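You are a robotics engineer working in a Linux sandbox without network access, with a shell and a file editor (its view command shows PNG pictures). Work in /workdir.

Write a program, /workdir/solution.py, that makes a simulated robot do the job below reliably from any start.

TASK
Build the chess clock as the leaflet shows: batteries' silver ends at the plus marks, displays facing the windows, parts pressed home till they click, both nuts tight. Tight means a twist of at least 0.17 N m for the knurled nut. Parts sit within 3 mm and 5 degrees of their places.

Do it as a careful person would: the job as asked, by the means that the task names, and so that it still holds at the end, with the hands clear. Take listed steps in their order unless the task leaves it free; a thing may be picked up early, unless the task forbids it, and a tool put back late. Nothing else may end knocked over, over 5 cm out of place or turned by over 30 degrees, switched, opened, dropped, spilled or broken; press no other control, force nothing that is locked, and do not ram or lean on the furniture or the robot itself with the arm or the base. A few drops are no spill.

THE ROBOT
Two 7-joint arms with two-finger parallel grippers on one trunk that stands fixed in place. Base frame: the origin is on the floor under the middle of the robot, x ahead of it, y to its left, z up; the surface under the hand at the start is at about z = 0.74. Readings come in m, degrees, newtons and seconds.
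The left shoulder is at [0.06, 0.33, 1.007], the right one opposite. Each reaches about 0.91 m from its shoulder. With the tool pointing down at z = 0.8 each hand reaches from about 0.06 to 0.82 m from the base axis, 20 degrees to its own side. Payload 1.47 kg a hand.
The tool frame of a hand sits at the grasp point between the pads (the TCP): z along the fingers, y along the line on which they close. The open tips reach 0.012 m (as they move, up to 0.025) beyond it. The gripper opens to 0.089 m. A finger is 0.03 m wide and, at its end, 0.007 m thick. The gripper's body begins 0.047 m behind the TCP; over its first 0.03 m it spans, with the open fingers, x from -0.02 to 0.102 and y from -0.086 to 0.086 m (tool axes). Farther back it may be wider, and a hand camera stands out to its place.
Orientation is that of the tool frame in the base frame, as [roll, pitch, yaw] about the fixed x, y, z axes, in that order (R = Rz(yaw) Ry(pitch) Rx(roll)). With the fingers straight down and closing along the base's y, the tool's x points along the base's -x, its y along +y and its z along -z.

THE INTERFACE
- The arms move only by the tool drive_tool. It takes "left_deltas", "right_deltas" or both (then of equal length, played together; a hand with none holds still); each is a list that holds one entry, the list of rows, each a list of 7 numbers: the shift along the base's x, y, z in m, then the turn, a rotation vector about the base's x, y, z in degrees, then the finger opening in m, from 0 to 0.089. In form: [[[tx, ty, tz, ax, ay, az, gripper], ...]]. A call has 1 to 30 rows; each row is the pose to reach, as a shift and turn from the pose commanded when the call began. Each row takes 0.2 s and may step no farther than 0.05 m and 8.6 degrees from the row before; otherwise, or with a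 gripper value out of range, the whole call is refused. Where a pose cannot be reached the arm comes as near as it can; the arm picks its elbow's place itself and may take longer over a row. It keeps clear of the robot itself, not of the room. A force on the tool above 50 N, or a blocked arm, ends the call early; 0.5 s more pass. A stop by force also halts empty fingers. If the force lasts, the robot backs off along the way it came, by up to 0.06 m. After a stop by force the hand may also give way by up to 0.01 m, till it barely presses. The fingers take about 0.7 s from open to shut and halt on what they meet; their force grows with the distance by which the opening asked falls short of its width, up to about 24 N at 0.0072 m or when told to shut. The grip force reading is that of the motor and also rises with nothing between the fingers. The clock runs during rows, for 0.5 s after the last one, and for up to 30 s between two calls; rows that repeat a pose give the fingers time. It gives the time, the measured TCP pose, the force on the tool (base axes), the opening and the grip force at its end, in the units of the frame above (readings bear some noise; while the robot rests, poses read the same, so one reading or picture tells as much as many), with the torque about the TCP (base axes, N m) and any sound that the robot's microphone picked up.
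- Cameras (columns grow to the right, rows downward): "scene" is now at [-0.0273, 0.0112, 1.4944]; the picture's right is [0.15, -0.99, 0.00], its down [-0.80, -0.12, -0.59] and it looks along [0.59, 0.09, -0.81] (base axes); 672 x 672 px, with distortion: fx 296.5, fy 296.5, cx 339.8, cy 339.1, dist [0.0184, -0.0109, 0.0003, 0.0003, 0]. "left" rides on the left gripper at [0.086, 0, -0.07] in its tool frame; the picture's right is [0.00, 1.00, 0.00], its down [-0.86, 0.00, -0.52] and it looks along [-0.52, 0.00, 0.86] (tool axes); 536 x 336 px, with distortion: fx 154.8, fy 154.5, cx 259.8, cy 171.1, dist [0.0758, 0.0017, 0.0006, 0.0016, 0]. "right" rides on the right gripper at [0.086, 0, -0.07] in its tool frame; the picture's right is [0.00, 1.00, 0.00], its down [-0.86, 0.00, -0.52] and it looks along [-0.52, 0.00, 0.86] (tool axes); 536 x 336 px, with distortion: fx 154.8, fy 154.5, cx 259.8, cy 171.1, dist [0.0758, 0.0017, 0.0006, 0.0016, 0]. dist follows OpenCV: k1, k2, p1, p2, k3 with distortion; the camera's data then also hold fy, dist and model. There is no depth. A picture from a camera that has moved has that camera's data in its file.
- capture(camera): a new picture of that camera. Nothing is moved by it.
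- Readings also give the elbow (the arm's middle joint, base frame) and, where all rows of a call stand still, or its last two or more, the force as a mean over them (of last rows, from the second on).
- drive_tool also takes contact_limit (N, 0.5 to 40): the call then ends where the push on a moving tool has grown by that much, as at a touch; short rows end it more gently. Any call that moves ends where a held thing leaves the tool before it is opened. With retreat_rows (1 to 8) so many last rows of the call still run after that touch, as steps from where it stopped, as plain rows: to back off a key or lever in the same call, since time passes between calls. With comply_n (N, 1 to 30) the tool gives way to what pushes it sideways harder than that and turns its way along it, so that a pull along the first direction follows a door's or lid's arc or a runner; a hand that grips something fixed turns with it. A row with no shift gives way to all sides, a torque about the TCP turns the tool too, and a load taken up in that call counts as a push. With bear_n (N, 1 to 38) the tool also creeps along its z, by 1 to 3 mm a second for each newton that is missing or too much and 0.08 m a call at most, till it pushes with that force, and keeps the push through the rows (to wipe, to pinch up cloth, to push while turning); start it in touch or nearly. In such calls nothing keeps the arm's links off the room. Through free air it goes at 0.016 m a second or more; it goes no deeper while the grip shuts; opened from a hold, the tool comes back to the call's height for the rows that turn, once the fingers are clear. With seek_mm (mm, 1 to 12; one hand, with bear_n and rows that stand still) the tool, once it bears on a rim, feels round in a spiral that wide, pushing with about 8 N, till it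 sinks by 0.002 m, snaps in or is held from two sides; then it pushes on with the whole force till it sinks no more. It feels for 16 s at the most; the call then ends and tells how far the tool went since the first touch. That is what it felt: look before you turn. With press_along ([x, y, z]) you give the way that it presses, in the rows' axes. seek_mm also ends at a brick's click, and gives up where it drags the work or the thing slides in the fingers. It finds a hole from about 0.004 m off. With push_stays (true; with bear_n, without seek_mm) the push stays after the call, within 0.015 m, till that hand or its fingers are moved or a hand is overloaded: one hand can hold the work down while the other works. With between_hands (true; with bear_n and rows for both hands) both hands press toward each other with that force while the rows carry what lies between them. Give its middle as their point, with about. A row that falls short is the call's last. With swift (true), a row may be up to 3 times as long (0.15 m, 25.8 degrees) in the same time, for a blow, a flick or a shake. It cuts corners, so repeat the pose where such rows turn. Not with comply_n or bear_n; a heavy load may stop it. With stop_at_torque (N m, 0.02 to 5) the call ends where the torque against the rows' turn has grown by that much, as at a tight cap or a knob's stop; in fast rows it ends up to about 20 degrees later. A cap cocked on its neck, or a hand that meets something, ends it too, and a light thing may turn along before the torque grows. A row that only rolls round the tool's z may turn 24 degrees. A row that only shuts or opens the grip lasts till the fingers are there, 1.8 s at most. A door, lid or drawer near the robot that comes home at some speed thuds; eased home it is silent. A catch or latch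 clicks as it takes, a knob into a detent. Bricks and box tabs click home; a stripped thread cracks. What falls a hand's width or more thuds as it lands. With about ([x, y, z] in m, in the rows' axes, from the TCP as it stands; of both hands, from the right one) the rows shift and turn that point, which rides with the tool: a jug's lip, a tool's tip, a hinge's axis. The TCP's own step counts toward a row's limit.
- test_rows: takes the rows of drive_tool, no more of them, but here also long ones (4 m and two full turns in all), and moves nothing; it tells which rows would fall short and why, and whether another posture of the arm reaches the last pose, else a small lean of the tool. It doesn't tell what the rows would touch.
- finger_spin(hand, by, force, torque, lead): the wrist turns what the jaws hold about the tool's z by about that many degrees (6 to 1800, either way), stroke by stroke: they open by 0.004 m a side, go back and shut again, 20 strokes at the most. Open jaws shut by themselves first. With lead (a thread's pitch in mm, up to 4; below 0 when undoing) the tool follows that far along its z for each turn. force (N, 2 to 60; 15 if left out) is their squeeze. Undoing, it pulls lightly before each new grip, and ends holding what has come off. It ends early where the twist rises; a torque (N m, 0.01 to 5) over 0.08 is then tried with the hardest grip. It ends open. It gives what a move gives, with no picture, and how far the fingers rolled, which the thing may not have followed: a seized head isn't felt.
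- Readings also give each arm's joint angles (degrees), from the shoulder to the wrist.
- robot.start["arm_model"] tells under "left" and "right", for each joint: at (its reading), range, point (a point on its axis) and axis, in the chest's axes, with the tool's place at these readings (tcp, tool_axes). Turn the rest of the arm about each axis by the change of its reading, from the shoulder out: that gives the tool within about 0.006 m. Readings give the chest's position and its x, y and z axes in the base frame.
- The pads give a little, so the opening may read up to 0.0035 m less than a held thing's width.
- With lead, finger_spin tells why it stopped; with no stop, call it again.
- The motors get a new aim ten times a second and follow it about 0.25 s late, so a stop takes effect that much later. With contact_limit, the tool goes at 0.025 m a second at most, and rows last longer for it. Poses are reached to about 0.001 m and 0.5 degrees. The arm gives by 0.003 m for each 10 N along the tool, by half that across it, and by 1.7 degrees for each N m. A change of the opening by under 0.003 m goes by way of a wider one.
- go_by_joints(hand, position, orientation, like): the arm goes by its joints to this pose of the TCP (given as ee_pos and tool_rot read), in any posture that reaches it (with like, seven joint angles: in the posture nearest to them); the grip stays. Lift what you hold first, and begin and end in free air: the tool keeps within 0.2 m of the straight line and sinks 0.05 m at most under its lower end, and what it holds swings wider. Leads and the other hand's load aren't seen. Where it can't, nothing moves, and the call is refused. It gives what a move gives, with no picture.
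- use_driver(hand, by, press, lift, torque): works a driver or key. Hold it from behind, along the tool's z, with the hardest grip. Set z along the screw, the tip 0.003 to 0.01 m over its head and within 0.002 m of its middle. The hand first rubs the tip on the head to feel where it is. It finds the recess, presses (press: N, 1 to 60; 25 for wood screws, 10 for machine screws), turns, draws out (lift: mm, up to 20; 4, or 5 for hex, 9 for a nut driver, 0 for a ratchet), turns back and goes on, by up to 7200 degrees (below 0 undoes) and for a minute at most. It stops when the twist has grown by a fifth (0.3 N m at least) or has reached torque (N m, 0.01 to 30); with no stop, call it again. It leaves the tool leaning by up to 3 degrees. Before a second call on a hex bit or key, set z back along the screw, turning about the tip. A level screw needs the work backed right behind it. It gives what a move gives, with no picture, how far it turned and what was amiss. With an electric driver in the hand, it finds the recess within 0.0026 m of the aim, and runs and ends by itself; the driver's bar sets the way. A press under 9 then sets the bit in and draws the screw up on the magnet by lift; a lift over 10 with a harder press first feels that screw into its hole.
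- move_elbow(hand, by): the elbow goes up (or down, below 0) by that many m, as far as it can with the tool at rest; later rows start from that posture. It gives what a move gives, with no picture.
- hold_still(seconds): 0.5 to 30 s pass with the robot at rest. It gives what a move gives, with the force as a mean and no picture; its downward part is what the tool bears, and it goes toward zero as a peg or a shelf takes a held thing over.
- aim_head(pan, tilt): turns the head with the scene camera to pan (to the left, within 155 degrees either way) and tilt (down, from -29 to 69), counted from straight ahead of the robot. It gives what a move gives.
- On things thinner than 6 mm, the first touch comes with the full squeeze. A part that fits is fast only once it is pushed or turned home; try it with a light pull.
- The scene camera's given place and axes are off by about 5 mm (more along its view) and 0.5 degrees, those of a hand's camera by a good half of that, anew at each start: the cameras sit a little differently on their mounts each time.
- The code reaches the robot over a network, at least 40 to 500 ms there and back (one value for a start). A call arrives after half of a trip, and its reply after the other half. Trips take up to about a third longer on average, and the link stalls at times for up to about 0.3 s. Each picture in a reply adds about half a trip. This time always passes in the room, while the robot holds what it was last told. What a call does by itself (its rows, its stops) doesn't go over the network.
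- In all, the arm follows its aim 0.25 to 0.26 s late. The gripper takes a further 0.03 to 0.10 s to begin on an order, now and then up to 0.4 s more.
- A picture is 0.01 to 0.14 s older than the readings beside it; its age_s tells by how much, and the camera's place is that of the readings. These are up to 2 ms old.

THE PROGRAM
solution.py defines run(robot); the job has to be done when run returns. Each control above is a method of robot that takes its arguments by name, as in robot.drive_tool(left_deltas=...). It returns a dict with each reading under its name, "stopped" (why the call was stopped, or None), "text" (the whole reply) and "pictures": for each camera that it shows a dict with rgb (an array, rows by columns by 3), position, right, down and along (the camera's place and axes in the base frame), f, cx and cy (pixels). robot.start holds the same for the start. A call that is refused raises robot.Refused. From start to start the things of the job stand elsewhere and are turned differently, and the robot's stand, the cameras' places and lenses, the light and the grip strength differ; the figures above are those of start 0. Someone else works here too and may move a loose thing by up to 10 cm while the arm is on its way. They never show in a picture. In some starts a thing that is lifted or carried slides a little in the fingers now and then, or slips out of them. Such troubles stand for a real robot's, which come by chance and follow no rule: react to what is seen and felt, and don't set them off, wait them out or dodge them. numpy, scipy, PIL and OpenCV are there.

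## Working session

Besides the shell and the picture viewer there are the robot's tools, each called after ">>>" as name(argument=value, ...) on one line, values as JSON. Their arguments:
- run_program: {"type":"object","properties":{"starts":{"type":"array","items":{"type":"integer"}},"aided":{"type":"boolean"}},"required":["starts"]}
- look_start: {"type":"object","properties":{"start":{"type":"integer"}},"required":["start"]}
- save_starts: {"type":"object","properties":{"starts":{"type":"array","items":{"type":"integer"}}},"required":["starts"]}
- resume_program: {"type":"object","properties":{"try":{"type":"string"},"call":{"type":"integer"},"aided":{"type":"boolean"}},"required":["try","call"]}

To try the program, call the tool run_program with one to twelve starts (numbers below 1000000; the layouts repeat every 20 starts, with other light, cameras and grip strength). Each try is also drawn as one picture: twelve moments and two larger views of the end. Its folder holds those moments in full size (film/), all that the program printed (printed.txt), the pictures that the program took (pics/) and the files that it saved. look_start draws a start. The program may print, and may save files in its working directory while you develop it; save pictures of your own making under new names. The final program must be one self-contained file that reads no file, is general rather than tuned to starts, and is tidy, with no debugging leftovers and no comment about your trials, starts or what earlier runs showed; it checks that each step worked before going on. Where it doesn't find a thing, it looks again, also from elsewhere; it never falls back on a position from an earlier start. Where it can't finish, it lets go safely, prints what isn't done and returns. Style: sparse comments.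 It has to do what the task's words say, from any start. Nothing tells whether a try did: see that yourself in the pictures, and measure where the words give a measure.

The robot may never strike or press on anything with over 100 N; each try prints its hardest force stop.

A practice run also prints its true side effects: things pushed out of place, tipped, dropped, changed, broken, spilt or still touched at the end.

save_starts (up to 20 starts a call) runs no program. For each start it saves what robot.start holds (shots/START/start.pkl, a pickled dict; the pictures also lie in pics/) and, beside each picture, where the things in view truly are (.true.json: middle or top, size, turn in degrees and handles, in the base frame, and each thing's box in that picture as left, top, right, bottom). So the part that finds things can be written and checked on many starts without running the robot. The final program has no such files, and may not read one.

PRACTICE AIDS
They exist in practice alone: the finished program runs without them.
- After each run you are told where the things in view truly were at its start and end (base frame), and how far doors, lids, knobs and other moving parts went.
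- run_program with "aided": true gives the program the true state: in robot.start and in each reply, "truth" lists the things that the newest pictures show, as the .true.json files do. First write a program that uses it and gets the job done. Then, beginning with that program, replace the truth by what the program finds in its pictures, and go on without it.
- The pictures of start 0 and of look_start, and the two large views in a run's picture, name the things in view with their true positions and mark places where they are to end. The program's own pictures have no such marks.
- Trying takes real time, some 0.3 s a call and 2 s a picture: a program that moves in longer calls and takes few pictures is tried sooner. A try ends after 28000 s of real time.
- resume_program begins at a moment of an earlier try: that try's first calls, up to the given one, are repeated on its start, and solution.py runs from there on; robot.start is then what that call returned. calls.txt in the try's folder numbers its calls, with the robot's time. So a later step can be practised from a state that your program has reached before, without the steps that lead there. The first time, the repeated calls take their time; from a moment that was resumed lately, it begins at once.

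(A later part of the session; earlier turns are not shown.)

>>> run_program(starts=[1061,1063,1065,1066,1067,1068,1069,1070,1072,1073,1079,1080])

```text
start 1061: the program ran to its end; ended at 24 s after 7 calls; force stops 0; side effects: none; picture: runs/031_start1061/film.png
truly, at the start (base frame, m): window panel middle [0.514, 0.148, 0.769], turned -95.0 degrees; long panel middle [0.563, 0.144, 0.769], turned -95.0 degrees; short panel middle [0.469, 0.205, 0.769], turned -95.0 degrees; short panel middle [0.459, 0.101, 0.769], turned -95.0 degrees; top panel middle [0.55, -0.535, 0.749], turned 76.0 degrees; timer module middle [0.4, -0.155, 0.747], turned -158.0 degrees; buzzer middle [0.362, -0.545, 0.748], turned -42.0 degrees; battery middle [0.318, 0.002, 0.747], turned 11.0 degrees; display module middle [0.363, 0.159, 0.762], turned -97.0 degrees; battery middle [0.398, 0.241, 0.747], turned -35.0 degrees; display module middle [0.352, 0.074, 0.762], turned -97.0 degrees; knurled nut middle [0.447, -0.316, 0.746], turned 159.0 degrees; knurled nut middle [0.403, -0.425, 0.746], turned -64.0 degrees; large button middle [0.41, -0.257, 0.748], turned -70.0 degrees; large button middle [0.328, -0.197, 0.748], turned 125.0 degrees; small button middle [0.593, -0.223, 0.748], turned 136.0 degrees
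truly, at the end (base frame, m): window panel middle [0.514, 0.148, 0.769], turned -95.0 degrees; long panel middle [0.563, 0.144, 0.769], turned -95.0 degrees; short panel middle [0.469, 0.205, 0.769], turned -95.0 degrees; short panel middle [0.459, 0.101, 0.769], turned -95.0 degrees; top panel middle [0.55, -0.535, 0.749], turned 76.0 degrees; timer module middle [0.4, -0.155, 0.747], turned -158.0 degrees; buzzer middle [0.362, -0.545, 0.748], turned -42.0 degrees; battery middle [0.318, 0.002, 0.747], turned 11.0 degrees; display module middle [0.363, 0.159, 0.762], turned -97.0 degrees; battery middle [0.398, 0.241, 0.747], turned -35.0 degrees; display module middle [0.352, 0.074, 0.762], turned -97.0 degrees; knurled nut middle [0.447, -0.316, 0.746], turned 159.0 degrees; knurled nut middle [0.403, -0.425, 0.746], turned -64.0 degrees; large button middle [0.41, -0.257, 0.748], turned -70.0 degrees; large button middle [0.328, -0.197, 0.748], turned 125.0 degrees; small button middle [0.593, -0.223, 0.748], turned 136.0 degrees
Stopped at the buzzer: the right hand did not arrive: out of reach. Not fitted: buzzer, timer, battery, battery, display, display, long panel, window panel, short panel, short panel, top panel, nut, nut, white button, black button, yellow button, red button

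start 1063: the program ran to its end; ended at 1562 s after 603 calls; force stops 0; side effects: none; picture: runs/031_start1063/film.png
truly, at the start (base frame, m): window panel middle [0.576, 0.32, 0.769], turned -72.0 degrees; long panel middle [0.623, 0.336, 0.769], turned -72.0 degrees; short panel middle [0.512, 0.353, 0.769], turned -72.0 degrees; short panel middle [0.545, 0.255, 0.769], turned -72.0 degrees; top panel middle [0.566, -0.152, 0.749], turned -173.0 degrees; timer module middle [0.449, -0.002, 0.747], turned 129.0 degrees; buzzer middle [0.372, -0.416, 0.748], turned -46.0 degrees; battery middle [0.355, 0.474, 0.747], turned -32.0 degrees; display module middle [0.356, 0.276, 0.762], turned -95.0 degrees; battery middle [0.439, 0.159, 0.747], turned 164.0 degrees; display module middle [0.349, 0.191, 0.762], turned -95.0 degrees; knurled nut middle [0.39, -0.276, 0.746], turned -179.0 degrees; knurled nut middle [0.38, -0.113, 0.746], turned 152.0 degrees; large button middle [0.395, 0.007, 0.748], turned -20.0 degrees; large button middle [0.449, -0.344, 0.748], turned 81.0 degrees; small button middle [0.378, -0.321, 0.748], turned -140.0 degrees
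truly, at the end (base frame, m): window panel middle [0.498, 0.052, 0.775], turned -89.0 degrees; long panel middle [0.576, 0.052, 0.775], turned -89.0 degrees; short panel middle [0.538, -0.034, 0.775], turned 1.0 degrees; top panel middle [0.538, 0.053, 0.809], turned -89.0 degrees; display module middle [0.507, 0.008, 0.771], turned -90.0 degrees; display module middle [0.506, 0.096, 0.771], turned -90.0 degrees; knurled nut middle [0.578, -0.034, 0.811], turned -167.0 degrees; knurled nut middle [0.576, 0.14, 0.811], turned -172.0 degrees; large button middle [0.536, 0.104, 0.815], turned -36.0 degrees; large button middle [0.537, 0.0, 0.815], turned 141.0 degrees; small button middle [0.507, 0.052, 0.815], turned -144.0 degrees; small button middle [0.567, 0.052, 0.815], turned -49.0 degrees; battery holder middle [0.385, 0.4, 0.743], turned -90.0 degrees; display holder middle [0.352, 0.234, 0.744], turned -94.0 degrees; panel rack middle [0.576, 0.32, 0.748], turned -72.0 degrees
The top panel: it has moved in the fingers.
The nut: it has left the fingers.
The clock is built.

start 1065: the program ran to its end; ended at 1679 s after 607 calls; force stops 0; side effects: none; picture: runs/031_start1065/film.png
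truly, at the start (base frame, m): window panel middle [0.659, 0.201, 0.769], turned -81.0 degrees; long panel middle [0.709, 0.208, 0.769], turned -81.0 degrees; short panel middle [0.602, 0.245, 0.769], turned -81.0 degrees; short panel middle [0.618, 0.142, 0.769], turned -81.0 degrees; top panel middle [0.687, -0.358, 0.749], turned 11.0 degrees; timer module middle [0.483, -0.109, 0.747], turned 10.0 degrees; buzzer middle [0.54, -0.158, 0.748], turned -34.0 degrees; battery middle [0.548, 0.216, 0.747], turned 85.0 degrees; display module middle [0.462, 0.127, 0.762], turned -102.0 degrees; battery middle [0.713, 0.032, 0.747], turned 46.0 degrees; display module middle [0.444, 0.043, 0.762], turned -102.0 degrees; knurled nut middle [0.533, -0.412, 0.746], turned 3.0 degrees; knurled nut middle [0.593, -0.493, 0.746], turned 5.0 degrees; large button middle [0.638, -0.253, 0.748], turned -179.0 degrees; large button middle [0.446, -0.434, 0.748], turned 155.0 degrees; small button middle [0.483, -0.288, 0.748], turned 11.0 degrees
truly, at the end (base frame, m): window panel middle [0.597, -0.103, 0.775], turned -91.0 degrees; short panel middle [0.635, -0.19, 0.775], turned -1.0 degrees; short panel middle [0.637, -0.018, 0.775], turned -1.0 degrees; top panel middle [0.637, -0.104, 0.809], turned -91.0 degrees; display module middle [0.605, -0.147, 0.771], turned -91.0 degrees; display module middle [0.607, -0.06, 0.771], turned -91.0 degrees; knurled nut middle [0.675, -0.191, 0.811], turned 25.0 degrees; knurled nut middle [0.677, -0.017, 0.811], turned -35.0 degrees; large button middle [0.637, -0.052, 0.815], turned 165.0 degrees; large button middle [0.635, -0.156, 0.815], turned -131.0 degrees; small button middle [0.606, -0.103, 0.815], turned -13.0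 degrees; small button middle [0.666, -0.104, 0.815], turned 88.0 degrees
The top panel: it has left the fingers.
The red button: it is not between the fingers.
The red button: it is not where it was.
The clock is built.

start 1066: the program ran to its end; ended at 1645 s after 574 calls; force stops 0; side effects: none; picture: runs/031_start1066/film.png
truly, at the start (base frame, m): window panel middle [0.734, 0.325, 0.769], turned -93.0 degrees; long panel middle [0.784, 0.323, 0.769], turned -93.0 degrees; short panel middle [0.686, 0.379, 0.769], turned -93.0 degrees; short panel middle [0.681, 0.276, 0.769], turned -93.0 degrees; top panel middle [0.739, -0.226, 0.749], turned 117.0 degrees; timer module middle [0.532, -0.267, 0.747], turned 165.0 degrees; buzzer middle [0.462, -0.387, 0.748], turned 125.0 degrees; battery middle [0.573, 0.548, 0.747], turned -59.0 degrees; display module middle [0.562, 0.3, 0.762], turned -91.0 degrees; battery middle [0.599, 0.429, 0.747], turned 7.0 degrees; display module middle [0.561, 0.214, 0.762], turned -91.0 degrees; knurled nut middle [0.551, -0.133, 0.746], turned 168.0 degrees; knurled nut middle [0.473, -0.201, 0.746], turned -31.0 degrees; large button middle [0.545, -0.05, 0.748], turned 122.0 degrees; large button middle [0.607, -0.197, 0.748], turned 98.0 degrees; small button middle [0.452, -0.006, 0.748], turned 65.0 degrees
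truly, at the end (base frame, m): window panel middle [0.595, 0.047, 0.775], turned 90.0 degrees; short panel middle [0.634, -0.04, 0.775], turned 180.0 degrees; top panel middle [0.633, 0.046, 0.809], turned -90.0 degrees; display module middle [0.604, 0.002, 0.771], turned -90.0 degrees; display module middle [0.604, 0.09, 0.771], turned -90.0 degrees; knurled nut middle [0.673, -0.041, 0.811], turned -164.0 degrees; knurled nut middle [0.674, 0.133, 0.811], turned -32.0 degrees; large button middle [0.634, 0.098, 0.815], turned 81.0 degrees; large button middle [0.634, -0.006, 0.815], turned 127.0 degrees; small button middle [0.604, 0.046, 0.815], turned 21.0 degrees; small button middle [0.664, 0.046, 0.815], turned 161.0 degrees; battery holder middle [0.485, 0.4, 0.743], turned -90.0 degrees
The black button: it has left the fingers.
The clock is built.

start 1067: the program ran to its end; ended at 1411 s after 536 calls; force stops 0; side effects: none; picture: runs/031_start1067/film.png
truly, at the start (base frame, m): window panel middle [0.567, 0.214, 0.769], turned -92.0 degrees; long panel middle [0.617, 0.212, 0.769], turned -92.0 degrees; short panel middle [0.519, 0.267, 0.769], turned -92.0 degrees; short panel middle [0.515, 0.163, 0.769], turned -92.0 degrees; top panel middle [0.66, -0.273, 0.749], turned 64.0 degrees; timer module middle [0.472, -0.309, 0.747], turned 38.0 degrees; buzzer middle [0.709, -0.048, 0.748], turned 133.0 degrees; battery middle [0.677, 0.139, 0.747], turned 173.0 degrees; display module middle [0.432, 0.132, 0.762], turned -95.0 degrees; battery middle [0.741, 0.048, 0.747], turned -22.0 degrees; display module middle [0.425, 0.046, 0.762], turned -95.0 degrees; knurled nut middle [0.502, -0.413, 0.746], turned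 119.0 degrees; knurled nut middle [0.413, -0.418, 0.746], turned 98.0 degrees; large button middle [0.663, 0.072, 0.748], turned 100.0 degrees; large button middle [0.724, -0.126, 0.748], turned -51.0 degrees; small button middle [0.47, -0.122, 0.748], turned 18.0 degrees
truly, at the end (base frame, m): window panel middle [0.539, -0.037, 0.775], turned -96.0 degrees; short panel middle [0.57, -0.126, 0.775], turned -6.0 degrees; top panel middle [0.579, -0.04, 0.809], turned -96.0 degrees; display module middle [0.544, -0.082, 0.771], turned -96.0 degrees; display module middle [0.553, 0.006, 0.771], turned -96.0 degrees; knurled nut middle [0.609, -0.131, 0.811], turned 169.0 degrees; knurled nut middle [0.627, 0.042, 0.811], turned -158.0 degrees; large button middle [0.584, 0.011, 0.815], turned 7.0 degrees; large button middle [0.573, -0.092, 0.815], turned -57.0 degrees; small button middle [0.549, -0.037, 0.815], turned -18.0 degrees; small button middle [0.608, -0.044, 0.815], turned -16.0 degrees; battery holder middle [0.435, 0.3, 0.743], turned -90.0 degrees
The buzzer: it has left the fingers.
The yellow button: it is not between the fingers.
The yellow button: it is not where it was.
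The clock is built.

start 1068: the program ran to its end; ended at 1232 s after 456 calls; force stops 0; side effects: none; picture: runs/031_start1068/film.png
truly, at the start (base frame, m): window panel middle [0.585, 0.204, 0.769], turned -74.0 degrees; long panel middle [0.633, 0.218, 0.769], turned -74.0 degrees; short panel middle [0.523, 0.241, 0.769], turned -74.0 degrees; short panel middle [0.551, 0.141, 0.769], turned -74.0 degrees; top panel middle [0.582, -0.334, 0.749], turned -92.0 degrees; timer module middle [0.69, -0.303, 0.747], turned -48.0 degrees; buzzer middle [0.387, -0.407, 0.748], turned 78.0 degrees; battery middle [0.45, 0.385, 0.747], turned 109.0 degrees; display module middle [0.342, 0.139, 0.762], turned -81.0 degrees; battery middle [0.453, 0.077, 0.747], turned -123.0 degrees; display module middle [0.356, 0.054, 0.762], turned -81.0 degrees; knurled nut middle [0.477, -0.334, 0.746], turned -44.0 degrees; knurled nut middle [0.469, -0.425, 0.746], turned -121.0 degrees; large button middle [0.401, -0.308, 0.748], turned 91.0 degrees; large button middle [0.593, -0.521, 0.748], turned -8.0 degrees; small button middle [0.685, -0.168, 0.748], turned 123.0 degrees
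truly, at the end (base frame, m): window panel middle [0.497, -0.049, 0.775], turned -90.0 degrees; long panel middle [0.575, -0.05, 0.775], turned -90.0 degrees; short panel middle [0.536, -0.135, 0.775], turned 0.0 degrees; short panel middle [0.537, 0.036, 0.775], turned 0.0 degrees; top panel middle [0.537, -0.049, 0.809], turned -90.0 degrees; timer module middle [0.536, -0.064, 0.759], turned 89.0 degrees; buzzer middle [0.536, -0.026, 0.761], turned 180.0 degrees; battery middle [0.563, -0.092, 0.759], turned -90.0 degrees; display module middle [0.506, -0.094, 0.771], turned -91.0 degrees; battery middle [0.564, -0.008, 0.759], turned -91.0 degrees; display module middle [0.506, -0.006, 0.771], turned -90.0 degrees; knurled nut middle [0.575, -0.137, 0.811], turned -39.0 degrees; knurled nut middle [0.577, 0.037, 0.811], turned -169.0 degrees; large button middle [0.536, 0.002, 0.815], turned 151.0 degrees; large button middle [0.536, -0.102, 0.815], turned 67.0 degrees; small button middle [0.506, -0.049, 0.815], turned -13.0 degrees
The clock is built.

start 1069: the program ran to its end; ended at 1700 s after 603 calls; force stops 0; side effects: none; picture: runs/031_start1069/film.png
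truly, at the start (base frame, m): window panel middle [0.65, 0.265, 0.769], turned -103.0 degrees; long panel middle [0.699, 0.254, 0.769], turned -103.0 degrees; short panel middle [0.613, 0.327, 0.769], turned -103.0 degrees; short panel middle [0.59, 0.225, 0.769], turned -103.0 degrees; top panel middle [0.792, -0.205, 0.749], turned 67.0 degrees; timer module middle [0.609, -0.126, 0.747], turned 16.0 degrees; buzzer middle [0.541, -0.012, 0.748], turned -20.0 degrees; battery middle [0.451, 0.059, 0.747], turned 137.0 degrees; display module middle [0.531, 0.282, 0.762], turned -90.0 degrees; battery middle [0.539, 0.47, 0.747], turned -19.0 degrees; display module middle [0.531, 0.196, 0.762], turned -90.0 degrees; knurled nut middle [0.442, -0.217, 0.746], turned 74.0 degrees; knurled nut middle [0.582, -0.303, 0.746], turned -7.0 degrees; large button middle [0.775, 0.102, 0.748], turned 62.0 degrees; large button middle [0.827, -0.032, 0.748], turned -13.0 degrees; small button middle [0.607, -0.185, 0.748], turned 41.0 degrees
truly, at the end (base frame, m): window panel middle [0.595, 0.052, 0.775], turned 90.0 degrees; long panel middle [0.674, 0.05, 0.775], turned 90.0 degrees; short panel middle [0.635, -0.035, 0.775], turned -180.0 degrees; top panel middle [0.634, 0.051, 0.809], turned -90.0 degrees; display module middle [0.605, 0.006, 0.771], turned -90.0 degrees; display module middle [0.605, 0.095, 0.772], turned -90.0 degrees; knurled nut middle [0.674, 0.138, 0.811], turned 77.0 degrees; knurled nut middle [0.675, -0.036, 0.811], turned 25.0 degrees; large button middle [0.635, 0.103, 0.815], turned 108.0 degrees; large button middle [0.635, -0.001, 0.815], turned 3.0 degrees; small button middle [0.605, 0.05, 0.815], turned 26.0 degrees; small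 button middle [0.665, 0.051, 0.815], turned 32.0 degrees; battery holder middle [0.485, 0.4, 0.743], turned -90.0 degrees
The window panel: it has left the fingers.
The short panel: it has left the fingers.
The top panel: it has moved in the fingers.
The clock is built.

start 1070: the program ran to its end; ended at 1602 s after 579 calls; force stops 0; side effects: none; picture: runs/031_start1070/film.png
truly, at the start (base frame, m): window panel middle [0.533, 0.283, 0.769], turned -89.0 degrees; long panel middle [0.583, 0.284, 0.769], turned -89.0 degrees; short panel middle [0.482, 0.334, 0.769], turned -89.0 degrees; short panel middle [0.485, 0.23, 0.769], turned -89.0 degrees; top panel middle [0.611, -0.229, 0.749], turned 93.0 degrees; timer module middle [0.689, 0.024, 0.747], turned 0.0 degrees; buzzer middle [0.323, 0.232, 0.748], turned 46.0 degrees; battery middle [0.574, 0.431, 0.747], turned -36.0 degrees; display module middle [0.384, 0.286, 0.762], turned -87.0 degrees; battery middle [0.692, 0.182, 0.747], turned -123.0 degrees; display module middle [0.388, 0.2, 0.762], turned -87.0 degrees; knurled nut middle [0.376, -0.097, 0.746], turned -60.0 degrees; knurled nut middle [0.484, -0.247, 0.746], turned -126.0 degrees; large button middle [0.39, 0.078, 0.748], turned 15.0 degrees; large button middle [0.565, -0.373, 0.748], turned -142.0 degrees; small button middle [0.732, -0.006, 0.748], turned 168.0 degrees
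truly, at the end (base frame, m): window panel middle [0.498, 0.06, 0.775], turned -92.0 degrees; short panel middle [0.534, -0.027, 0.775], turned -2.0 degrees; top panel middle [0.538, 0.059, 0.809], turned -92.0 degrees; display module middle [0.505, 0.016, 0.771], turned -92.0 degrees; display module middle [0.509, 0.103, 0.771], turned -92.0 degrees; knurled nut middle [0.581, 0.144, 0.811], turned -60.0 degrees; knurled nut middle [0.574, -0.03, 0.811], turned -112.0 degrees; large button middle [0.539, 0.11, 0.815], turned -18.0 degrees; large button middle [0.535, 0.006, 0.815], turned -85.0 degrees; small button middle [0.507, 0.06, 0.815], turned -44.0 degrees; small button middle [0.567, 0.057, 0.815], turned -170.0 degrees; battery holder middle [0.385, 0.4, 0.743], turned -90.0 degrees; display holder middle [0.386, 0.243, 0.744], turned -87.0 degrees
The buzzer: it did not enter.
The short panel: it has left the fingers.
The clock is built.

start 1072: the program ran to its end; ended at 1626 s after 626 calls; force stops 0; side effects: none; picture: runs/031_start1072/film.png
truly, at the start (base frame, m): window panel middle [0.751, 0.28, 0.769], turned -85.0 degrees; long panel middle [0.8, 0.284, 0.769], turned -85.0 degrees; short panel middle [0.696, 0.328, 0.769], turned -85.0 degrees; short panel middle [0.705, 0.224, 0.769], turned -85.0 degrees; top panel middle [0.696, -0.398, 0.749], turned -88.0 degrees; timer module middle [0.754, -0.048, 0.747], turned -83.0 degrees; buzzer middle [0.508, -0.3, 0.748], turned 31.0 degrees; battery middle [0.469, 0.262, 0.747], turned -177.0 degrees; display module middle [0.529, 0.194, 0.762], turned -82.0 degrees; battery middle [0.591, 0.355, 0.747], turned 145.0 degrees; display module middle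 [0.541, 0.109, 0.762], turned -82.0 degrees; knurled nut middle [0.49, -0.357, 0.746], turned 30.0 degrees; knurled nut middle [0.54, -0.357, 0.746], turned -82.0 degrees; large button middle [0.558, -0.522, 0.748], turned -106.0 degrees; large button middle [0.509, -0.004, 0.748], turned -39.0 degrees; small button middle [0.543, -0.101, 0.748], turned 42.0 degrees
truly, at the end (base frame, m): window panel middle [0.596, 0.002, 0.775], turned -90.0 degrees; long panel middle [0.674, 0.001, 0.775], turned -90.0 degrees; short panel middle [0.635, -0.085, 0.775], turned 0.0 degrees; top panel middle [0.636, 0.002, 0.809], turned -90.0 degrees; display module middle [0.605, -0.043, 0.771], turned -90.0 degrees; display module middle [0.605, 0.045, 0.771], turned -90.0 degrees; knurled nut middle [0.675, 0.088, 0.811], turned 53.0 degrees; knurled nut middle [0.675, -0.086, 0.811], turned -70.0 degrees; large button middle [0.635, 0.053, 0.815], turned -31.0 degrees; large button middle [0.635, -0.051, 0.815], turned -9.0 degrees; small button middle [0.605, 0.001, 0.815], turned -3.0 degrees; small button middle [0.665, 0.001, 0.815], turned 156.0 degrees; battery holder middle [0.504, 0.319, 0.743], turned -79.0 degrees
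The timer: it has left the fingers.
The battery: it has left the fingers.
The clock is built.

start 1073: the program ran to its end; ended at 1454 s after 535 calls; force stops 0; side effects: none; picture: runs/031_start1073/film.png
truly, at the start (base frame, m): window panel middle [0.732, 0.313, 0.769], turned -101.0 degrees; long panel middle [0.781, 0.304, 0.769], turned -101.0 degrees; short panel middle [0.692, 0.374, 0.769], turned -101.0 degrees; short panel middle [0.673, 0.272, 0.769], turned -101.0 degrees; top panel middle [0.777, -0.11, 0.749], turned -96.0 degrees; timer module middle [0.536, -0.36, 0.747], turned 107.0 degrees; buzzer middle [0.477, 0.037, 0.748], turned -126.0 degrees; battery middle [0.574, 0.401, 0.747], turned 45.0 degrees; display module middle [0.497, 0.197, 0.762], turned -101.0 degrees; battery middle [0.452, 0.309, 0.747], turned -100.0 degrees; display module middle [0.48, 0.113, 0.762], turned -101.0 degrees; knurled nut middle [0.478, -0.13, 0.746], turned -101.0 degrees; knurled nut middle [0.605, -0.267, 0.746], turned 27.0 degrees; large button middle [0.466, -0.289, 0.748], turned 172.0 degrees; large button middle [0.528, 0.032, 0.748], turned -30.0 degrees; small button middle [0.48, -0.083, 0.748], turned -46.0 degrees
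truly, at the end (base frame, m): window panel middle [0.596, 0.049, 0.775], turned 92.0 degrees; short panel middle [0.637, -0.037, 0.775], turned -178.0 degrees; top panel middle [0.636, 0.05, 0.809], turned -88.0 degrees; display module middle [0.606, 0.004, 0.771], turned -88.0 degrees; display module middle [0.603, 0.092, 0.771], turned -88.0 degrees; knurled nut middle [0.672, 0.138, 0.811], turned -112.0 degrees; knurled nut middle [0.678, -0.036, 0.811], turned 27.0 degrees; large button middle [0.633, 0.101, 0.815], turned -157.0 degrees; large button middle [0.636, -0.003, 0.815], turned -58.0 degrees; small button middle [0.605, 0.048, 0.815], turned -74.0 degrees; small button middle [0.665, 0.05, 0.815], turned -32.0 degrees; battery holder middle [0.485, 0.4, 0.743], turned -90.0 degrees
The clock is built.

start 1079: the program ran to its end; ended at 1356 s after 562 calls; force stops 0; side effects: none; picture: runs/031_start1079/film.png
truly, at the start (base frame, m): window panel middle [0.659, 0.256, 0.769], turned -98.0 degrees; long panel middle [0.709, 0.248, 0.769], turned -98.0 degrees; short panel middle [0.618, 0.314, 0.769], turned -98.0 degrees; short panel middle [0.602, 0.211, 0.769], turned -98.0 degrees; top panel middle [0.671, -0.455, 0.749], turned -160.0 degrees; timer module middle [0.767, -0.3, 0.747], turned -56.0 degrees; buzzer middle [0.501, -0.128, 0.748], turned -55.0 degrees; battery middle [0.571, 0.118, 0.747], turned -150.0 degrees; display module middle [0.493, 0.177, 0.762], turned -101.0 degrees; battery middle [0.772, 0.032, 0.747], turned 179.0 degrees; display module middle [0.476, 0.092, 0.762], turned -101.0 degrees; knurled nut middle [0.477, -0.305, 0.746], turned 39.0 degrees; knurled nut middle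 [0.523, -0.388, 0.746], turned 95.0 degrees; large button middle [0.594, -0.309, 0.748], turned -133.0 degrees; large button middle [0.684, -0.21, 0.748], turned 43.0 degrees; small button middle [0.515, -0.232, 0.748], turned -151.0 degrees
truly, at the end (base frame, m): window panel middle [0.596, -0.049, 0.775], turned 92.0 degrees; long panel middle [0.675, -0.048, 0.775], turned 92.0 degrees; short panel middle [0.639, -0.134, 0.775], turned -178.0 degrees; top panel middle [0.635, -0.048, 0.809], turned -88.0 degrees; display module middle [0.607, -0.094, 0.771], turned -88.0 degrees; display module middle [0.604, -0.006, 0.771], turned -88.0 degrees; knurled nut middle [0.678, -0.134, 0.811], turned 46.0 degrees; knurled nut middle [0.673, 0.04, 0.811], turned 87.0 degrees; large button middle [0.634, 0.004, 0.815], turned -72.0 degrees; large button middle [0.637, -0.1, 0.815], turned 135.0 degrees; small button middle [0.606, -0.049, 0.815], turned -164.0 degrees; small button middle [0.666, -0.047, 0.815], turned 126.0 degrees; battery holder middle [0.485, 0.3, 0.743], turned -90.0 degrees
The top panel: it is not where it was.
The white button: it is not where it was.
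The clock is built.

start 1080: the program ran to its end; ended at 2441 s after 791 calls; force stops 0; side effects: none; picture: runs/031_start1080/film.png
truly, at the start (base frame, m): window panel middle [0.575, 0.405, 0.769], turned -106.0 degrees; long panel middle [0.623, 0.391, 0.769], turned -106.0 degrees; short panel middle [0.541, 0.469, 0.769], turned -106.0 degrees; short panel middle [0.512, 0.369, 0.769], turned -106.0 degrees; top panel middle [0.553, -0.177, 0.749], turned -131.0 degrees; timer module middle [0.602, -0.32, 0.747], turned -145.0 degrees; buzzer middle [0.41, 0.296, 0.748], turned -109.0 degrees; battery middle [0.399, 0.242, 0.747], turned -91.0 degrees; display module middle [0.332, 0.336, 0.762], turned -96.0 degrees; battery middle [0.414, 0.557, 0.747], turned 112.0 degrees; display module middle [0.323, 0.251, 0.762], turned -96.0 degrees; knurled nut middle [0.38, -0.126, 0.746], turned -55.0 degrees; knurled nut middle [0.391, -0.344, 0.746], turned 54.0 degrees; large button middle [0.401, 0.083, 0.748], turned 116.0 degrees; large button middle [0.652, 0.122, 0.748], turned -139.0 degrees; small button middle [0.398, 0.014, 0.748], turned 22.0 degrees
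truly, at the end (base frame, m): window panel middle [0.447, 0.102, 0.775], turned 91.0 degrees; short panel middle [0.488, 0.017, 0.775], turned -179.0 degrees; top panel middle [0.486, 0.102, 0.809], turned -89.0 degrees; display module middle [0.457, 0.057, 0.771], turned -89.0 degrees; display module middle [0.455, 0.146, 0.771], turned -89.0 degrees; knurled nut middle [0.527, 0.016, 0.811], turned -49.0 degrees; knurled nut middle [0.524, 0.19, 0.811], turned 1.0 degrees; large button middle [0.485, 0.154, 0.815], turned 15.0 degrees; large button middle [0.487, 0.05, 0.815], turned -64.0 degrees; small button middle [0.456, 0.102, 0.815], turned 38.0 degrees; small button middle [0.516, 0.103, 0.815], turned 111.0 degrees; battery holder middle [0.335, 0.45, 0.743], turned -90.0 degrees; display holder middle [0.327, 0.294, 0.744], turned -96.0 degrees; panel rack middle [0.574, 0.405, 0.748], turned -106.0 degrees
The buzzer: it is not where it was.
The buzzer: it has left the fingers.
The buzzer: it has left the fingers.
The timer: it has left the fingers.
The clock is built.
```

```bash
cd /workdir && mkdir -p keep/031 && cp -r runs/031_* keep/031/ 2>/dev/null; ls runs/031_start1061; cat runs/031_start1061/calls.txt | cut -c1-600; cat runs/031_start1061/printed.txt | cut -c1-400
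```

```text
calls.txt
film
film.png
pics
printed.txt
solution.py
1 1.3 s aim_head
2 6.4 s drive_tool
3 10.3 s drive_tool
4 11.7 s drive_tool
5 18.9 s go_by_joints
6 22.3 s drive_tool
7 24.1 s drive_tool
Stopped at the buzzer: the right hand did not arrive: out of reach. Not fitted: buzzer, timer, battery, battery, display, display, long panel, window panel, short panel, short panel, top panel, nut, nut, white button, black button, yellow button, red button
```

```bash
cd /workdir && cat src/e_robot.py
```

```text
# ---------------------------------------------------------------- the robot

ARM_SPAN, WRIST_BACK, WRIST_ASIDE = 0.636, 0.247, 0.076


class Rig:
    """The robot, its latest readings, and whether the part in work was heard to click home."""

    def __init__(self, robot):
        self.robot, self.reading, self.clicked = robot, dict(robot.start), False
        self.hands = [Hand(self, 'left', 1), Hand(self, 'right', -1)]

    def call(self, control, **arguments):
        try:
            reply = getattr(self.robot, control)(**arguments)
        except self.robot.Refused as refusal:
            raise Trouble(f'{control} was refused: {refusal}') from refusal
        self.reading.update(reply)
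        heard = ' '.join(line for line in reply['text'].splitlines() if line.startswith('heard'))
        for sound in re.findall('snap|click|pop', heard):
            self.clicked = sound != 'pop'
        return reply

    def look(self, camera, mount, bias=0.0):
        picture = self.call('capture', camera=camera)['pictures'][camera]
        picture = {**picture, 'position': np.add(picture['position'], bias)}
        return View(picture, mount, [(gripper(hand.read('width')), hand.pose) for hand in self.hands])


class Hand:
    """A posture is x, y, z, the camera's bearing from the shoulder's side, and the lean about x and y."""

    def __init__(self, rig, side, sign):
        self.rig, self.side, self.sign = rig, side, sign
        self.shoulder = np.add(rig.reading['chest position'], rig.reading['arm_model'][side]['point'][0])
        self.mount, self.bias = np.zeros(6), np.zeros(3)
        self.aim, self.opening, self.loaded = self.pose, min(self.read('width'), 0.089), False

    def read(self, name):
        return self.rig.reading[f'{self.side}_{name}']

    @property
    def pose(self):
        return pose(self.read('ee_pos') + self.bias, *self.read('tool_rot')[::-1])

    def look(self):
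        return self.rig.look(self.side, self.mount, self.bias)

    def azimuth(self, at):
        return np.degrees(np.arctan2(at[1] - self.shoulder[1], at[0] - self.shoulder[0]))

    def posture(self, T):
        lean = unit(np.cross(-UP, T[:3, 2])) * tilt_of(T @ DOWN)
        yaw = yaw_of(turned(T, -np.radians(lean)) @ DOWN)
        return np.array([*T[:3, 3], (yaw - self.azimuth(T[:3, 3])) % 360, *lean[:2]])

    def posed(self, posture):
        return turned(pose(posture[:3], posture[3] + self.azimuth(posture)) @ DOWN, np.radians([*posture[4:], 0]))

    def radial(self, azimuth, radius, z, lean=0.0):
        """The pose with a straight wrist and the fingers leaning outward."""
        return pose([*self.shoulder[:2], z], azimuth) @ pose([radius, 0, 0], 180, lean) @ DOWN

    def span(self, T):
        flange = T[:3, 3] - WRIST_BACK * T[:3, 2] - self.shoulder
        along = flange @ T[:3, 2]
        return np.hypot(along, norm(flange - along * T[:3, 2]) - WRIST_ASIDE)

    def reaches(self, T):
        return 0.15 < self.span(T) < ARM_SPAN and 25 < self.posture(T)[3] < 335

    def within_reach(self, T):
        """The pose, drawn in toward the shoulder as far as is needed."""
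        inward = unit((self.shoulder - T[:3, 3]) * (1, 1, 0))
        for _ in range(4):
            T = shift(*inward * max(0, self.span(T) - ARM_SPAN - 0.004)) @ T
        return T

    def strain(self, T):
        """How awkward a pose is in which the hand meets the other one in the air."""
        ahead, outward, up = T[:3, 2] * (1, self.sign, 1)
        if not self.reaches(T) or abs(ahead) > 0.55 or outward > 0.1 or up > 0.1:
            return np.inf
        return ((self.posture(T)[3:5].sum() - 180) / 110) ** 4 + 3 * abs(ahead)

    def drive(self, poses, opening=None, **options):
        """Plays the poses as rows; gives the reason if they did not run to their end."""
        self.opening = self.opening if opening is None else opening
        rows = [[*(T[:3, 3] - self.aim[:3, 3]), *np.degrees(rotvec_of(T @ inv(self.aim))), self.opening]
                for T in poses]
        reply = self.rig.call('drive_tool', **{f'{self.side}_deltas': [np.array(rows).tolist()]}, **options)
        fell_short = 'out of reach' in reply['text']
        self.aim = self.pose if reply['stopped'] or fell_short or 'bear_n' in options else poses[-1]
        if self.loaded and self.read('width') < 0.002:
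            raise Trouble('it has left the fingers')
        if 'left the tool' in (reply['stopped'] or ''):
            return self.drive(poses[np.abs(poses - self.aim).sum((1, 2)).argmin():], **options)
        if fell_short and norm((self.pose - poses[-1])[:3, 3]) > 0.008:
            return 'out of reach'
        return reply['stopped']

    def path(self, waypoints, step):
        here, poses = self.posture(self.aim), []
        by_joint = 180 + self.sign * self.read('joint angles')[6]
        here[3] = by_joint + wrap(here[3] - by_joint)
        for there in map(self.posture, waypoints):
            count = int(norm(there[:3] - here[:3]) / step) + 1
            while True:
                leg = [self.posed(p) for p in np.linspace(here, there, count + 1)]
                if all(norm(rotvec_of(b @ inv(a))) < np.radians(7.9) for a, b in zip(leg, leg[1:])):
                    break
                count += 1 + count // 8
            here, poses = there, poses + leg[1:]
        return poses

    def play(self, poses, opening=None, **options):
        """Like drive, for any number of poses."""
        calls = (self.drive(poses[begin:begin + 22], opening, **options) for begin in range(0, len(poses), 22))
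        return next(filter(None, calls), None)

    def go(self, *waypoints, opening=None, step=0.035):
        waypoints = [self.within_reach(T) for T in waypoints]
        stopped = self.play([self.within_reach(T) for T in self.path(waypoints, step)] + [waypoints[-1]] * 2, opening)
        if stopped:
            raise Trouble(f'the {self.side} hand did not arrive: {stopped}')

    def approach(self, goal, tolerance=0.0007):
        """Moves gently to the goal until the measured pose agrees with it; tells whether the way was free."""
        for _ in range(6):
            if self.play(self.path([goal @ shift(z=-0.002), goal], 0.005) + [goal], contact_limit=6):
                return False
            error, turn = (self.pose - goal)[:3, 3], rotvec_of(self.pose @ inv(goal))
            if norm(error * (1, 1, 0.6)) < tolerance and norm(turn) < 8 * tolerance:
                break
            self.aim = shift(*0.6 * error) @ turned(goal, 0.5 * turn)
        _log('  settled', _, (error / MM).round(1), np.degrees(turn).round(2))  #dbg
        return True

    def lower(self, distance, limit, step):
        """Goes down until the push reaches the limit; tells whether it did."""
        goal = shift(z=-distance) @ self.aim
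        return bool(self.drive(self.path([goal], max(step, distance / 27)) + [goal] * 2, contact_limit=limit))

    def rise(self, distance):
        self.go(shift(z=min(distance / 2, 0.01)) @ self.aim, shift(z=distance) @ self.aim, step=0.015)

    def probe(self, distance):
        """Goes down a little; gives the force with which something then bears the tool up."""
        self.drive([shift(z=-distance) @ self.aim] * 5)
        force = np.array(self.read('mean force'))
        return force[2] * (force[2] > 0.55 + 0.2 * norm(force[:2]))

    def torque_about(self, point):
        return self.read('ft_torque') + np.cross(self.pose[:3, 3] - point, self.read('mean force'))

    def untwist(self):
        """Brings the upper arm's roll, which drifts from move to move, back to its middle."""
        roll = self.sign * (self.posture(self.aim)[3] - 180)
        like = [float(-self.sign * self.azimuth(self.aim[:3, 3])), 10, 0, 100, 0, 75, float(roll)]
        with suppress(Trouble):
            self.rig.call('go_by_joints', hand=self.side, position=self.read('ee_pos'),
                          orientation=self.read('tool_rot'), like=like)
            self.aim = self.pose

    def travel(self, goal, height, opening=None):
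        """Goes up to that height, across and down again."""
        if abs(self.read('joint angles')[2]) > (70 if self.loaded else 35):
            self.rise(max(0, height + 0.04 - self.aim[2, 3]))
            self.untwist()
        up, over = (shift(z=max(0, height - T[2, 3])) @ T for T in (self.aim, goal))
        if opening is not None and self.aim[2, 3] < height - 0.01:
            self.go(up)
        self.go(up, over, goal, opening=opening)

    def grip(self, opening):
        self.loaded = False
        self.drive([self.aim] * 2, opening)
```

```bash
cd /workdir && cat src/g_scout.py
```

```text
# ---------------------------------------------------------------- looking around

CLEAR = 0.105


class Scout:
    """Moves the hands over the table and keeps track of what is on it."""

    def __init__(self, robot):
        self.rig, self.table = Rig(robot), Table()
        self.hands, self.board = self.rig.hands, self.table.board
        self.head_mount = np.zeros(6)
        self.board_views = []

    def load(self, hand):
        return next((thing for thing in self.table.things if thing.carrier is hand), None)

    def park(self, hand):
        rest = hand.radial(45 * hand.sign, 0.36, self.table.z + 0.26)
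        if norm((hand.aim - rest)[:3, 3]) > 0.02:
            hand.travel(rest, self.table.z + 0.2)

    def bring(self, hand, goal, opening=None):
        """Takes the hand over everything on the table to the goal, with the other hand out of the way."""
        self.park(self.other(hand))
        load = self.load(hand)
        hang = 0.025 if load is None else max(0.025, hand.pose[2, 3] - carry(load.pose, load.shape.corners)[:, 2].min())
        hand.travel(goal, self.table.z + CLEAR + hang, opening)

    def sneak(self, hand, goal, opening):
        """Like bring, but stopping at a touch once the fingers are among the things; tells whether the way was free."""
        self.bring(hand, shift(z=max(0, self.table.z + CLEAR + 0.025 - goal[2, 3])) @ goal, opening)
        return hand.approach(goal, np.inf)

    def other(self, hand):
        return self.hands[hand is self.hands[0]]

    def overview(self):
        for hand in self.hands:
            self.park(hand)
        return self.rig.look('scene', self.head_mount)

    def find_large(self, wanted):
        for pan, tilt in ((0, 52), (20, 58), (-20, 58)):
            self.rig.call('aim_head', pan=pan, tilt=tilt)
            view = self.overview()
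            self.table.search(view, [0.55, 0], 0.66, [t for t in wanted if t.place is None], close=False)
            if all(thing.place is not None for thing in wanted):
                return view
        raise Trouble('not found: ' + ', '.join(t.name for t in wanted if t.place is None))

    def calibrate(self, hand):
        """Finds how the hand's camera sits on its mount from views of the board; gives the board's pose."""
        centre = self.board.pose[:3, 3] + 0.03 * UP
        outward = np.radians(4) * unit(np.cross(centre - hand.shoulder, UP))
        ring = [(50, -12, 0.06), (100, 18, -0.06), (155, -12, -0.06),
                (205, 18, 0.06), (260, -12, 0.06), (310, 10, -0.06)]
        views, poses = [], []
        for bearing, lean, aside in ring:
            T = pose(centre, hand.azimuth(centre) + bearing, lean) @ DOWN @ shift(-0.035, aside, -0.105)
            for _ in range(10):
                goal = shift(z=max(0, self.table.z + CLEAR + 0.02 - T[2, 3])) @ T
                T = turned(T, outward, centre)
                if hand.reaches(goal):
                    self.bring(hand, goal, 0.0)
                    view = hand.look()
                    guess = self.table.locate(view, self.board, [self.board.pose], 0.04)[1]
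                    result = fit([(BOARD, SAME)], guess, [(view, SAME, [])], np.array([0.01, 0.01, 0.01, 0.5, 0.5, 10]),
                                 (6, 5, 4, 3, 2))
                    _log('  view', round(result.support, 2), result.count, _d(result.pose))  #dbg
                    if result.support > 0.65:
                        views.append(view)
                        poses.append(result.pose)
                    break
        if len(views) < 4:
            raise Trouble(f'the {hand.side} camera does not make out the board')
        design = np.vstack([np.hstack([np.eye(3), -view.camera[:3, :3]]) for view in views])
        solution = np.linalg.lstsq(design, np.concatenate([T[:3, 3] for T in poses]), rcond=None)[0]
        hand.mount[:3] += solution[3:]
        result = fit([(BOARD, SAME)], pose(solution[:3], yaw_of(poses[0])), [(view, SAME, []) for view in views],
                     np.array([0.01, 0.01, 0.01, 0, 0, 10]), (4, 3, 2, 2, 2, 2), [hand.mount])
        _log('calibrated', hand.side, round(result.support, 2), _d(result.pose), _d(twist(hand.mount)))  #dbg
        self.board_views += [(view, result.pose) for view in views]
        return result.pose

    def prepare(self):
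        self.find_large([self.board])
        coarse = self.board.pose
        self.board.place = self.calibrate(self.hands[0])
        self.table.z = self.board.pose[2, 3]
        second = self.hands[1]
        second.bias += (self.board.pose - self.calibrate(second))[:3, 3]
        second.aim = shift(*second.bias) @ second.aim
        view = self.overview()
        self.head_mount[:3] += (self.board.pose - coarse)[:3, 3] @ view.camera[:3, :3]
        fit([(BOARD, SAME)], self.board.pose, [(view, SAME, [])], np.zeros(6), mounts=[self.head_mount])
        _log('head', _d(twist(self.head_mount)))  #dbg
        self.table.chart(self.find_large([t for t in self.table.missing() if t.large]))
        for _ in self.sweep(self.board.middle, 0.5, 16):
            if not self.table.missing():
                break

    def look_over(self, spot, hand=None, height=CLEAR + 0.03):
        hand = hand or min(self.hands, key=lambda h: norm(spot - h.shoulder) + 0.15 * norm(spot - h.aim[:3, 3]))
        radius = np.clip(norm((spot - hand.shoulder)[:2]), 0.32, 0.9)
        for lean in range(0, 41, 5):
            goal = hand.radial(hand.azimuth(spot), radius, self.table.z, lean) @ shift(-0.03, 0, -0.17)
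            goal[2, 3] = max(goal[2, 3], self.table.z + height)
            if hand.reaches(goal):
                break
        self.bring(hand, goal, 0.0)
        view = hand.look()
        self.table.update(view, spot, 0.12)
        return view

    def sweep(self, near, spread, looks):
        """Looks at the table patch by patch, the likeliest first; yields each view and its patch's middle."""
        table, inland = self.table, self.table.inland(self.table.surface)
        promise = np.where(table.bare, 0.02, 1) * np.exp(-norm(table.surface - near) / spread) * (inland > 0.02)
        for _ in range(looks):
            for shape, T in table.bodies():
                local = carry(inv(T), table.surface)[:, :2]
                promise[((local > shape.low[:2] - 0.01) & (local < shape.high[:2] + 0.01)).all(1)] = 0
            spot = max(table.surface[inland > 0.04][::23], key=lambda s: promise @ (norm(table.surface - s) < 0.11))
            view = self.look_over(spot)
            _log('looked', spot[:2], 'missing', [t.name for t in table.missing()])  #dbg
            yield view, spot
            away = norm(table.surface - spot)
            seen = view.sees(table.surface, table.bodies()) & view.inside(view.pixels(table.surface), 15)
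            promise *= np.where(seen & (away < 0.18), 0.05, np.where(away < 0.11, 0.5, 1))

    def survey(self, thing, spot):
        """Looks at the spot from three sides; gives the thing's pose if it lies there in any attitude."""
        hand, planner, views = min(self.hands, key=lambda h: norm(spot - h.shoulder)), Planner(self.table, thing), []
        lowest = max(spot[2] + min(thing.shape.radius, 0.06) + 0.04, self.table.z + 0.06)
        for bearing in sorted((75, 180, 285), reverse=bool(hand.posture(hand.aim)[3] > 180)):
            for lean, rise in product((0, 15, 30), (0, 0.025, 0.05, 0.08)):
                goal = hand.radial(hand.azimuth(spot), max(0.25, norm((spot - hand.shoulder)[:2])), lowest + rise, lean)
                goal = goal @ pose(yaw=180 - bearing) @ shift(-0.025)
                if planner.cost(hand, shift(z=-0.01) @ goal, 0.0, 0.05) < 2.5:
                    if not self.sneak(hand, goal, 0.0):
                        hand.rise(0.02)
                    views.append(hand.look())
                    for neighbour in self.table.around(views[-1], spot, 0.1, 0.6):
                        self.table.track(views[-1], neighbour)
                    break
        return self.table.resolve(views, thing, spot) if len(views) > 1 else None

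    def find(self, thing):
        """Looks for a thing that has been moved or has fallen."""
        table, near = self.table, thing.last_seen
        if not thing.fallen and thing.large:
            self.find_large([thing])
        elif not thing.fallen and near is not None:
            self.look_over(near)
        elif thing.fallen:
            thing.place = self.survey(thing, np.array([*near[:2], table.z + 0.02]))
        if thing.place is not None:
            return
        table.chart(self.overview())
        tried = []
        for view, middle in self.sweep(self.board.middle if near is None else near, 0.12, 16):
            spots = table.surface[norm(table.surface - middle) < 0.18] + 0.008 * UP
            for spot in tried:
                spots = spots[norm(spots - spot) > 0.04]
            sign, spot = table.trace([view], thing, spots)
            _log('  trace', round(sign, 2), spot, _true(thing.name, spot, SAME))  #dbg
            if thing.place is None and sign > 0.08:
                thing.fallen, thing.place = True, self.survey(thing, spot)
                tried.append(spot)
            if thing.place is not None:
                return
        raise Defeat('it is nowhere to be seen')

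    def follow_board(self, hand):
        """Measures the board's pose anew, from where the hand is if it can; gives the view that showed it."""
        view = hand.look()
        if self.table.track(view, self.board):
            return view
        for aside in (0, 0.08, -0.08):
            view = self.look_over(self.board.middle + [0, aside, 0], hand, 0.22)
            if self.table.track(view, self.board, 0.11, 48):
                return view
        raise Trouble('the board is not where it was')

    def plus_side(self, y):
        """1 or -1: toward which end of the board's y this battery holder has its plus mark."""
        marks = [lattice([10, 16], [y + 22 * side], [10.3]) * MM for side in SIDES]
        leads = []
        for view, T in self.board_views:
            ends = [view.brightness(carry(T, arms), [(BOARD, T)]) for arms in marks]
            leads.append(ends[0] - ends[1])
        _log('plus', np.round(leads, 2))  #dbg
        return np.sign(np.nansum(leads))

    def orient_top(self, view, thing):
        """Tells from the corner holes which way round the top panel lies; False if the view doesn't show it."""
        sides = [view.brightness(carry(thing.pose, np.array([[x, 40 * side, 5.1] for x in (-87, 87)]) * MM),
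                                 self.table.bodies(thing)) for side in SIDES]
        _log('corner holes', np.round(sides, 2))  #dbg
        if sides[1] < 0.7 * sides[0]:
            thing.place = thing.place @ pose(yaw=180)
        return min(sides) < 0.7 * max(sides)
```

>>> save_starts(starts=[1061])

```text
shots/1061: start.pkl, pics/000_scene.true.json, pics/000_right.true.json, pics/000_left.true.json
```

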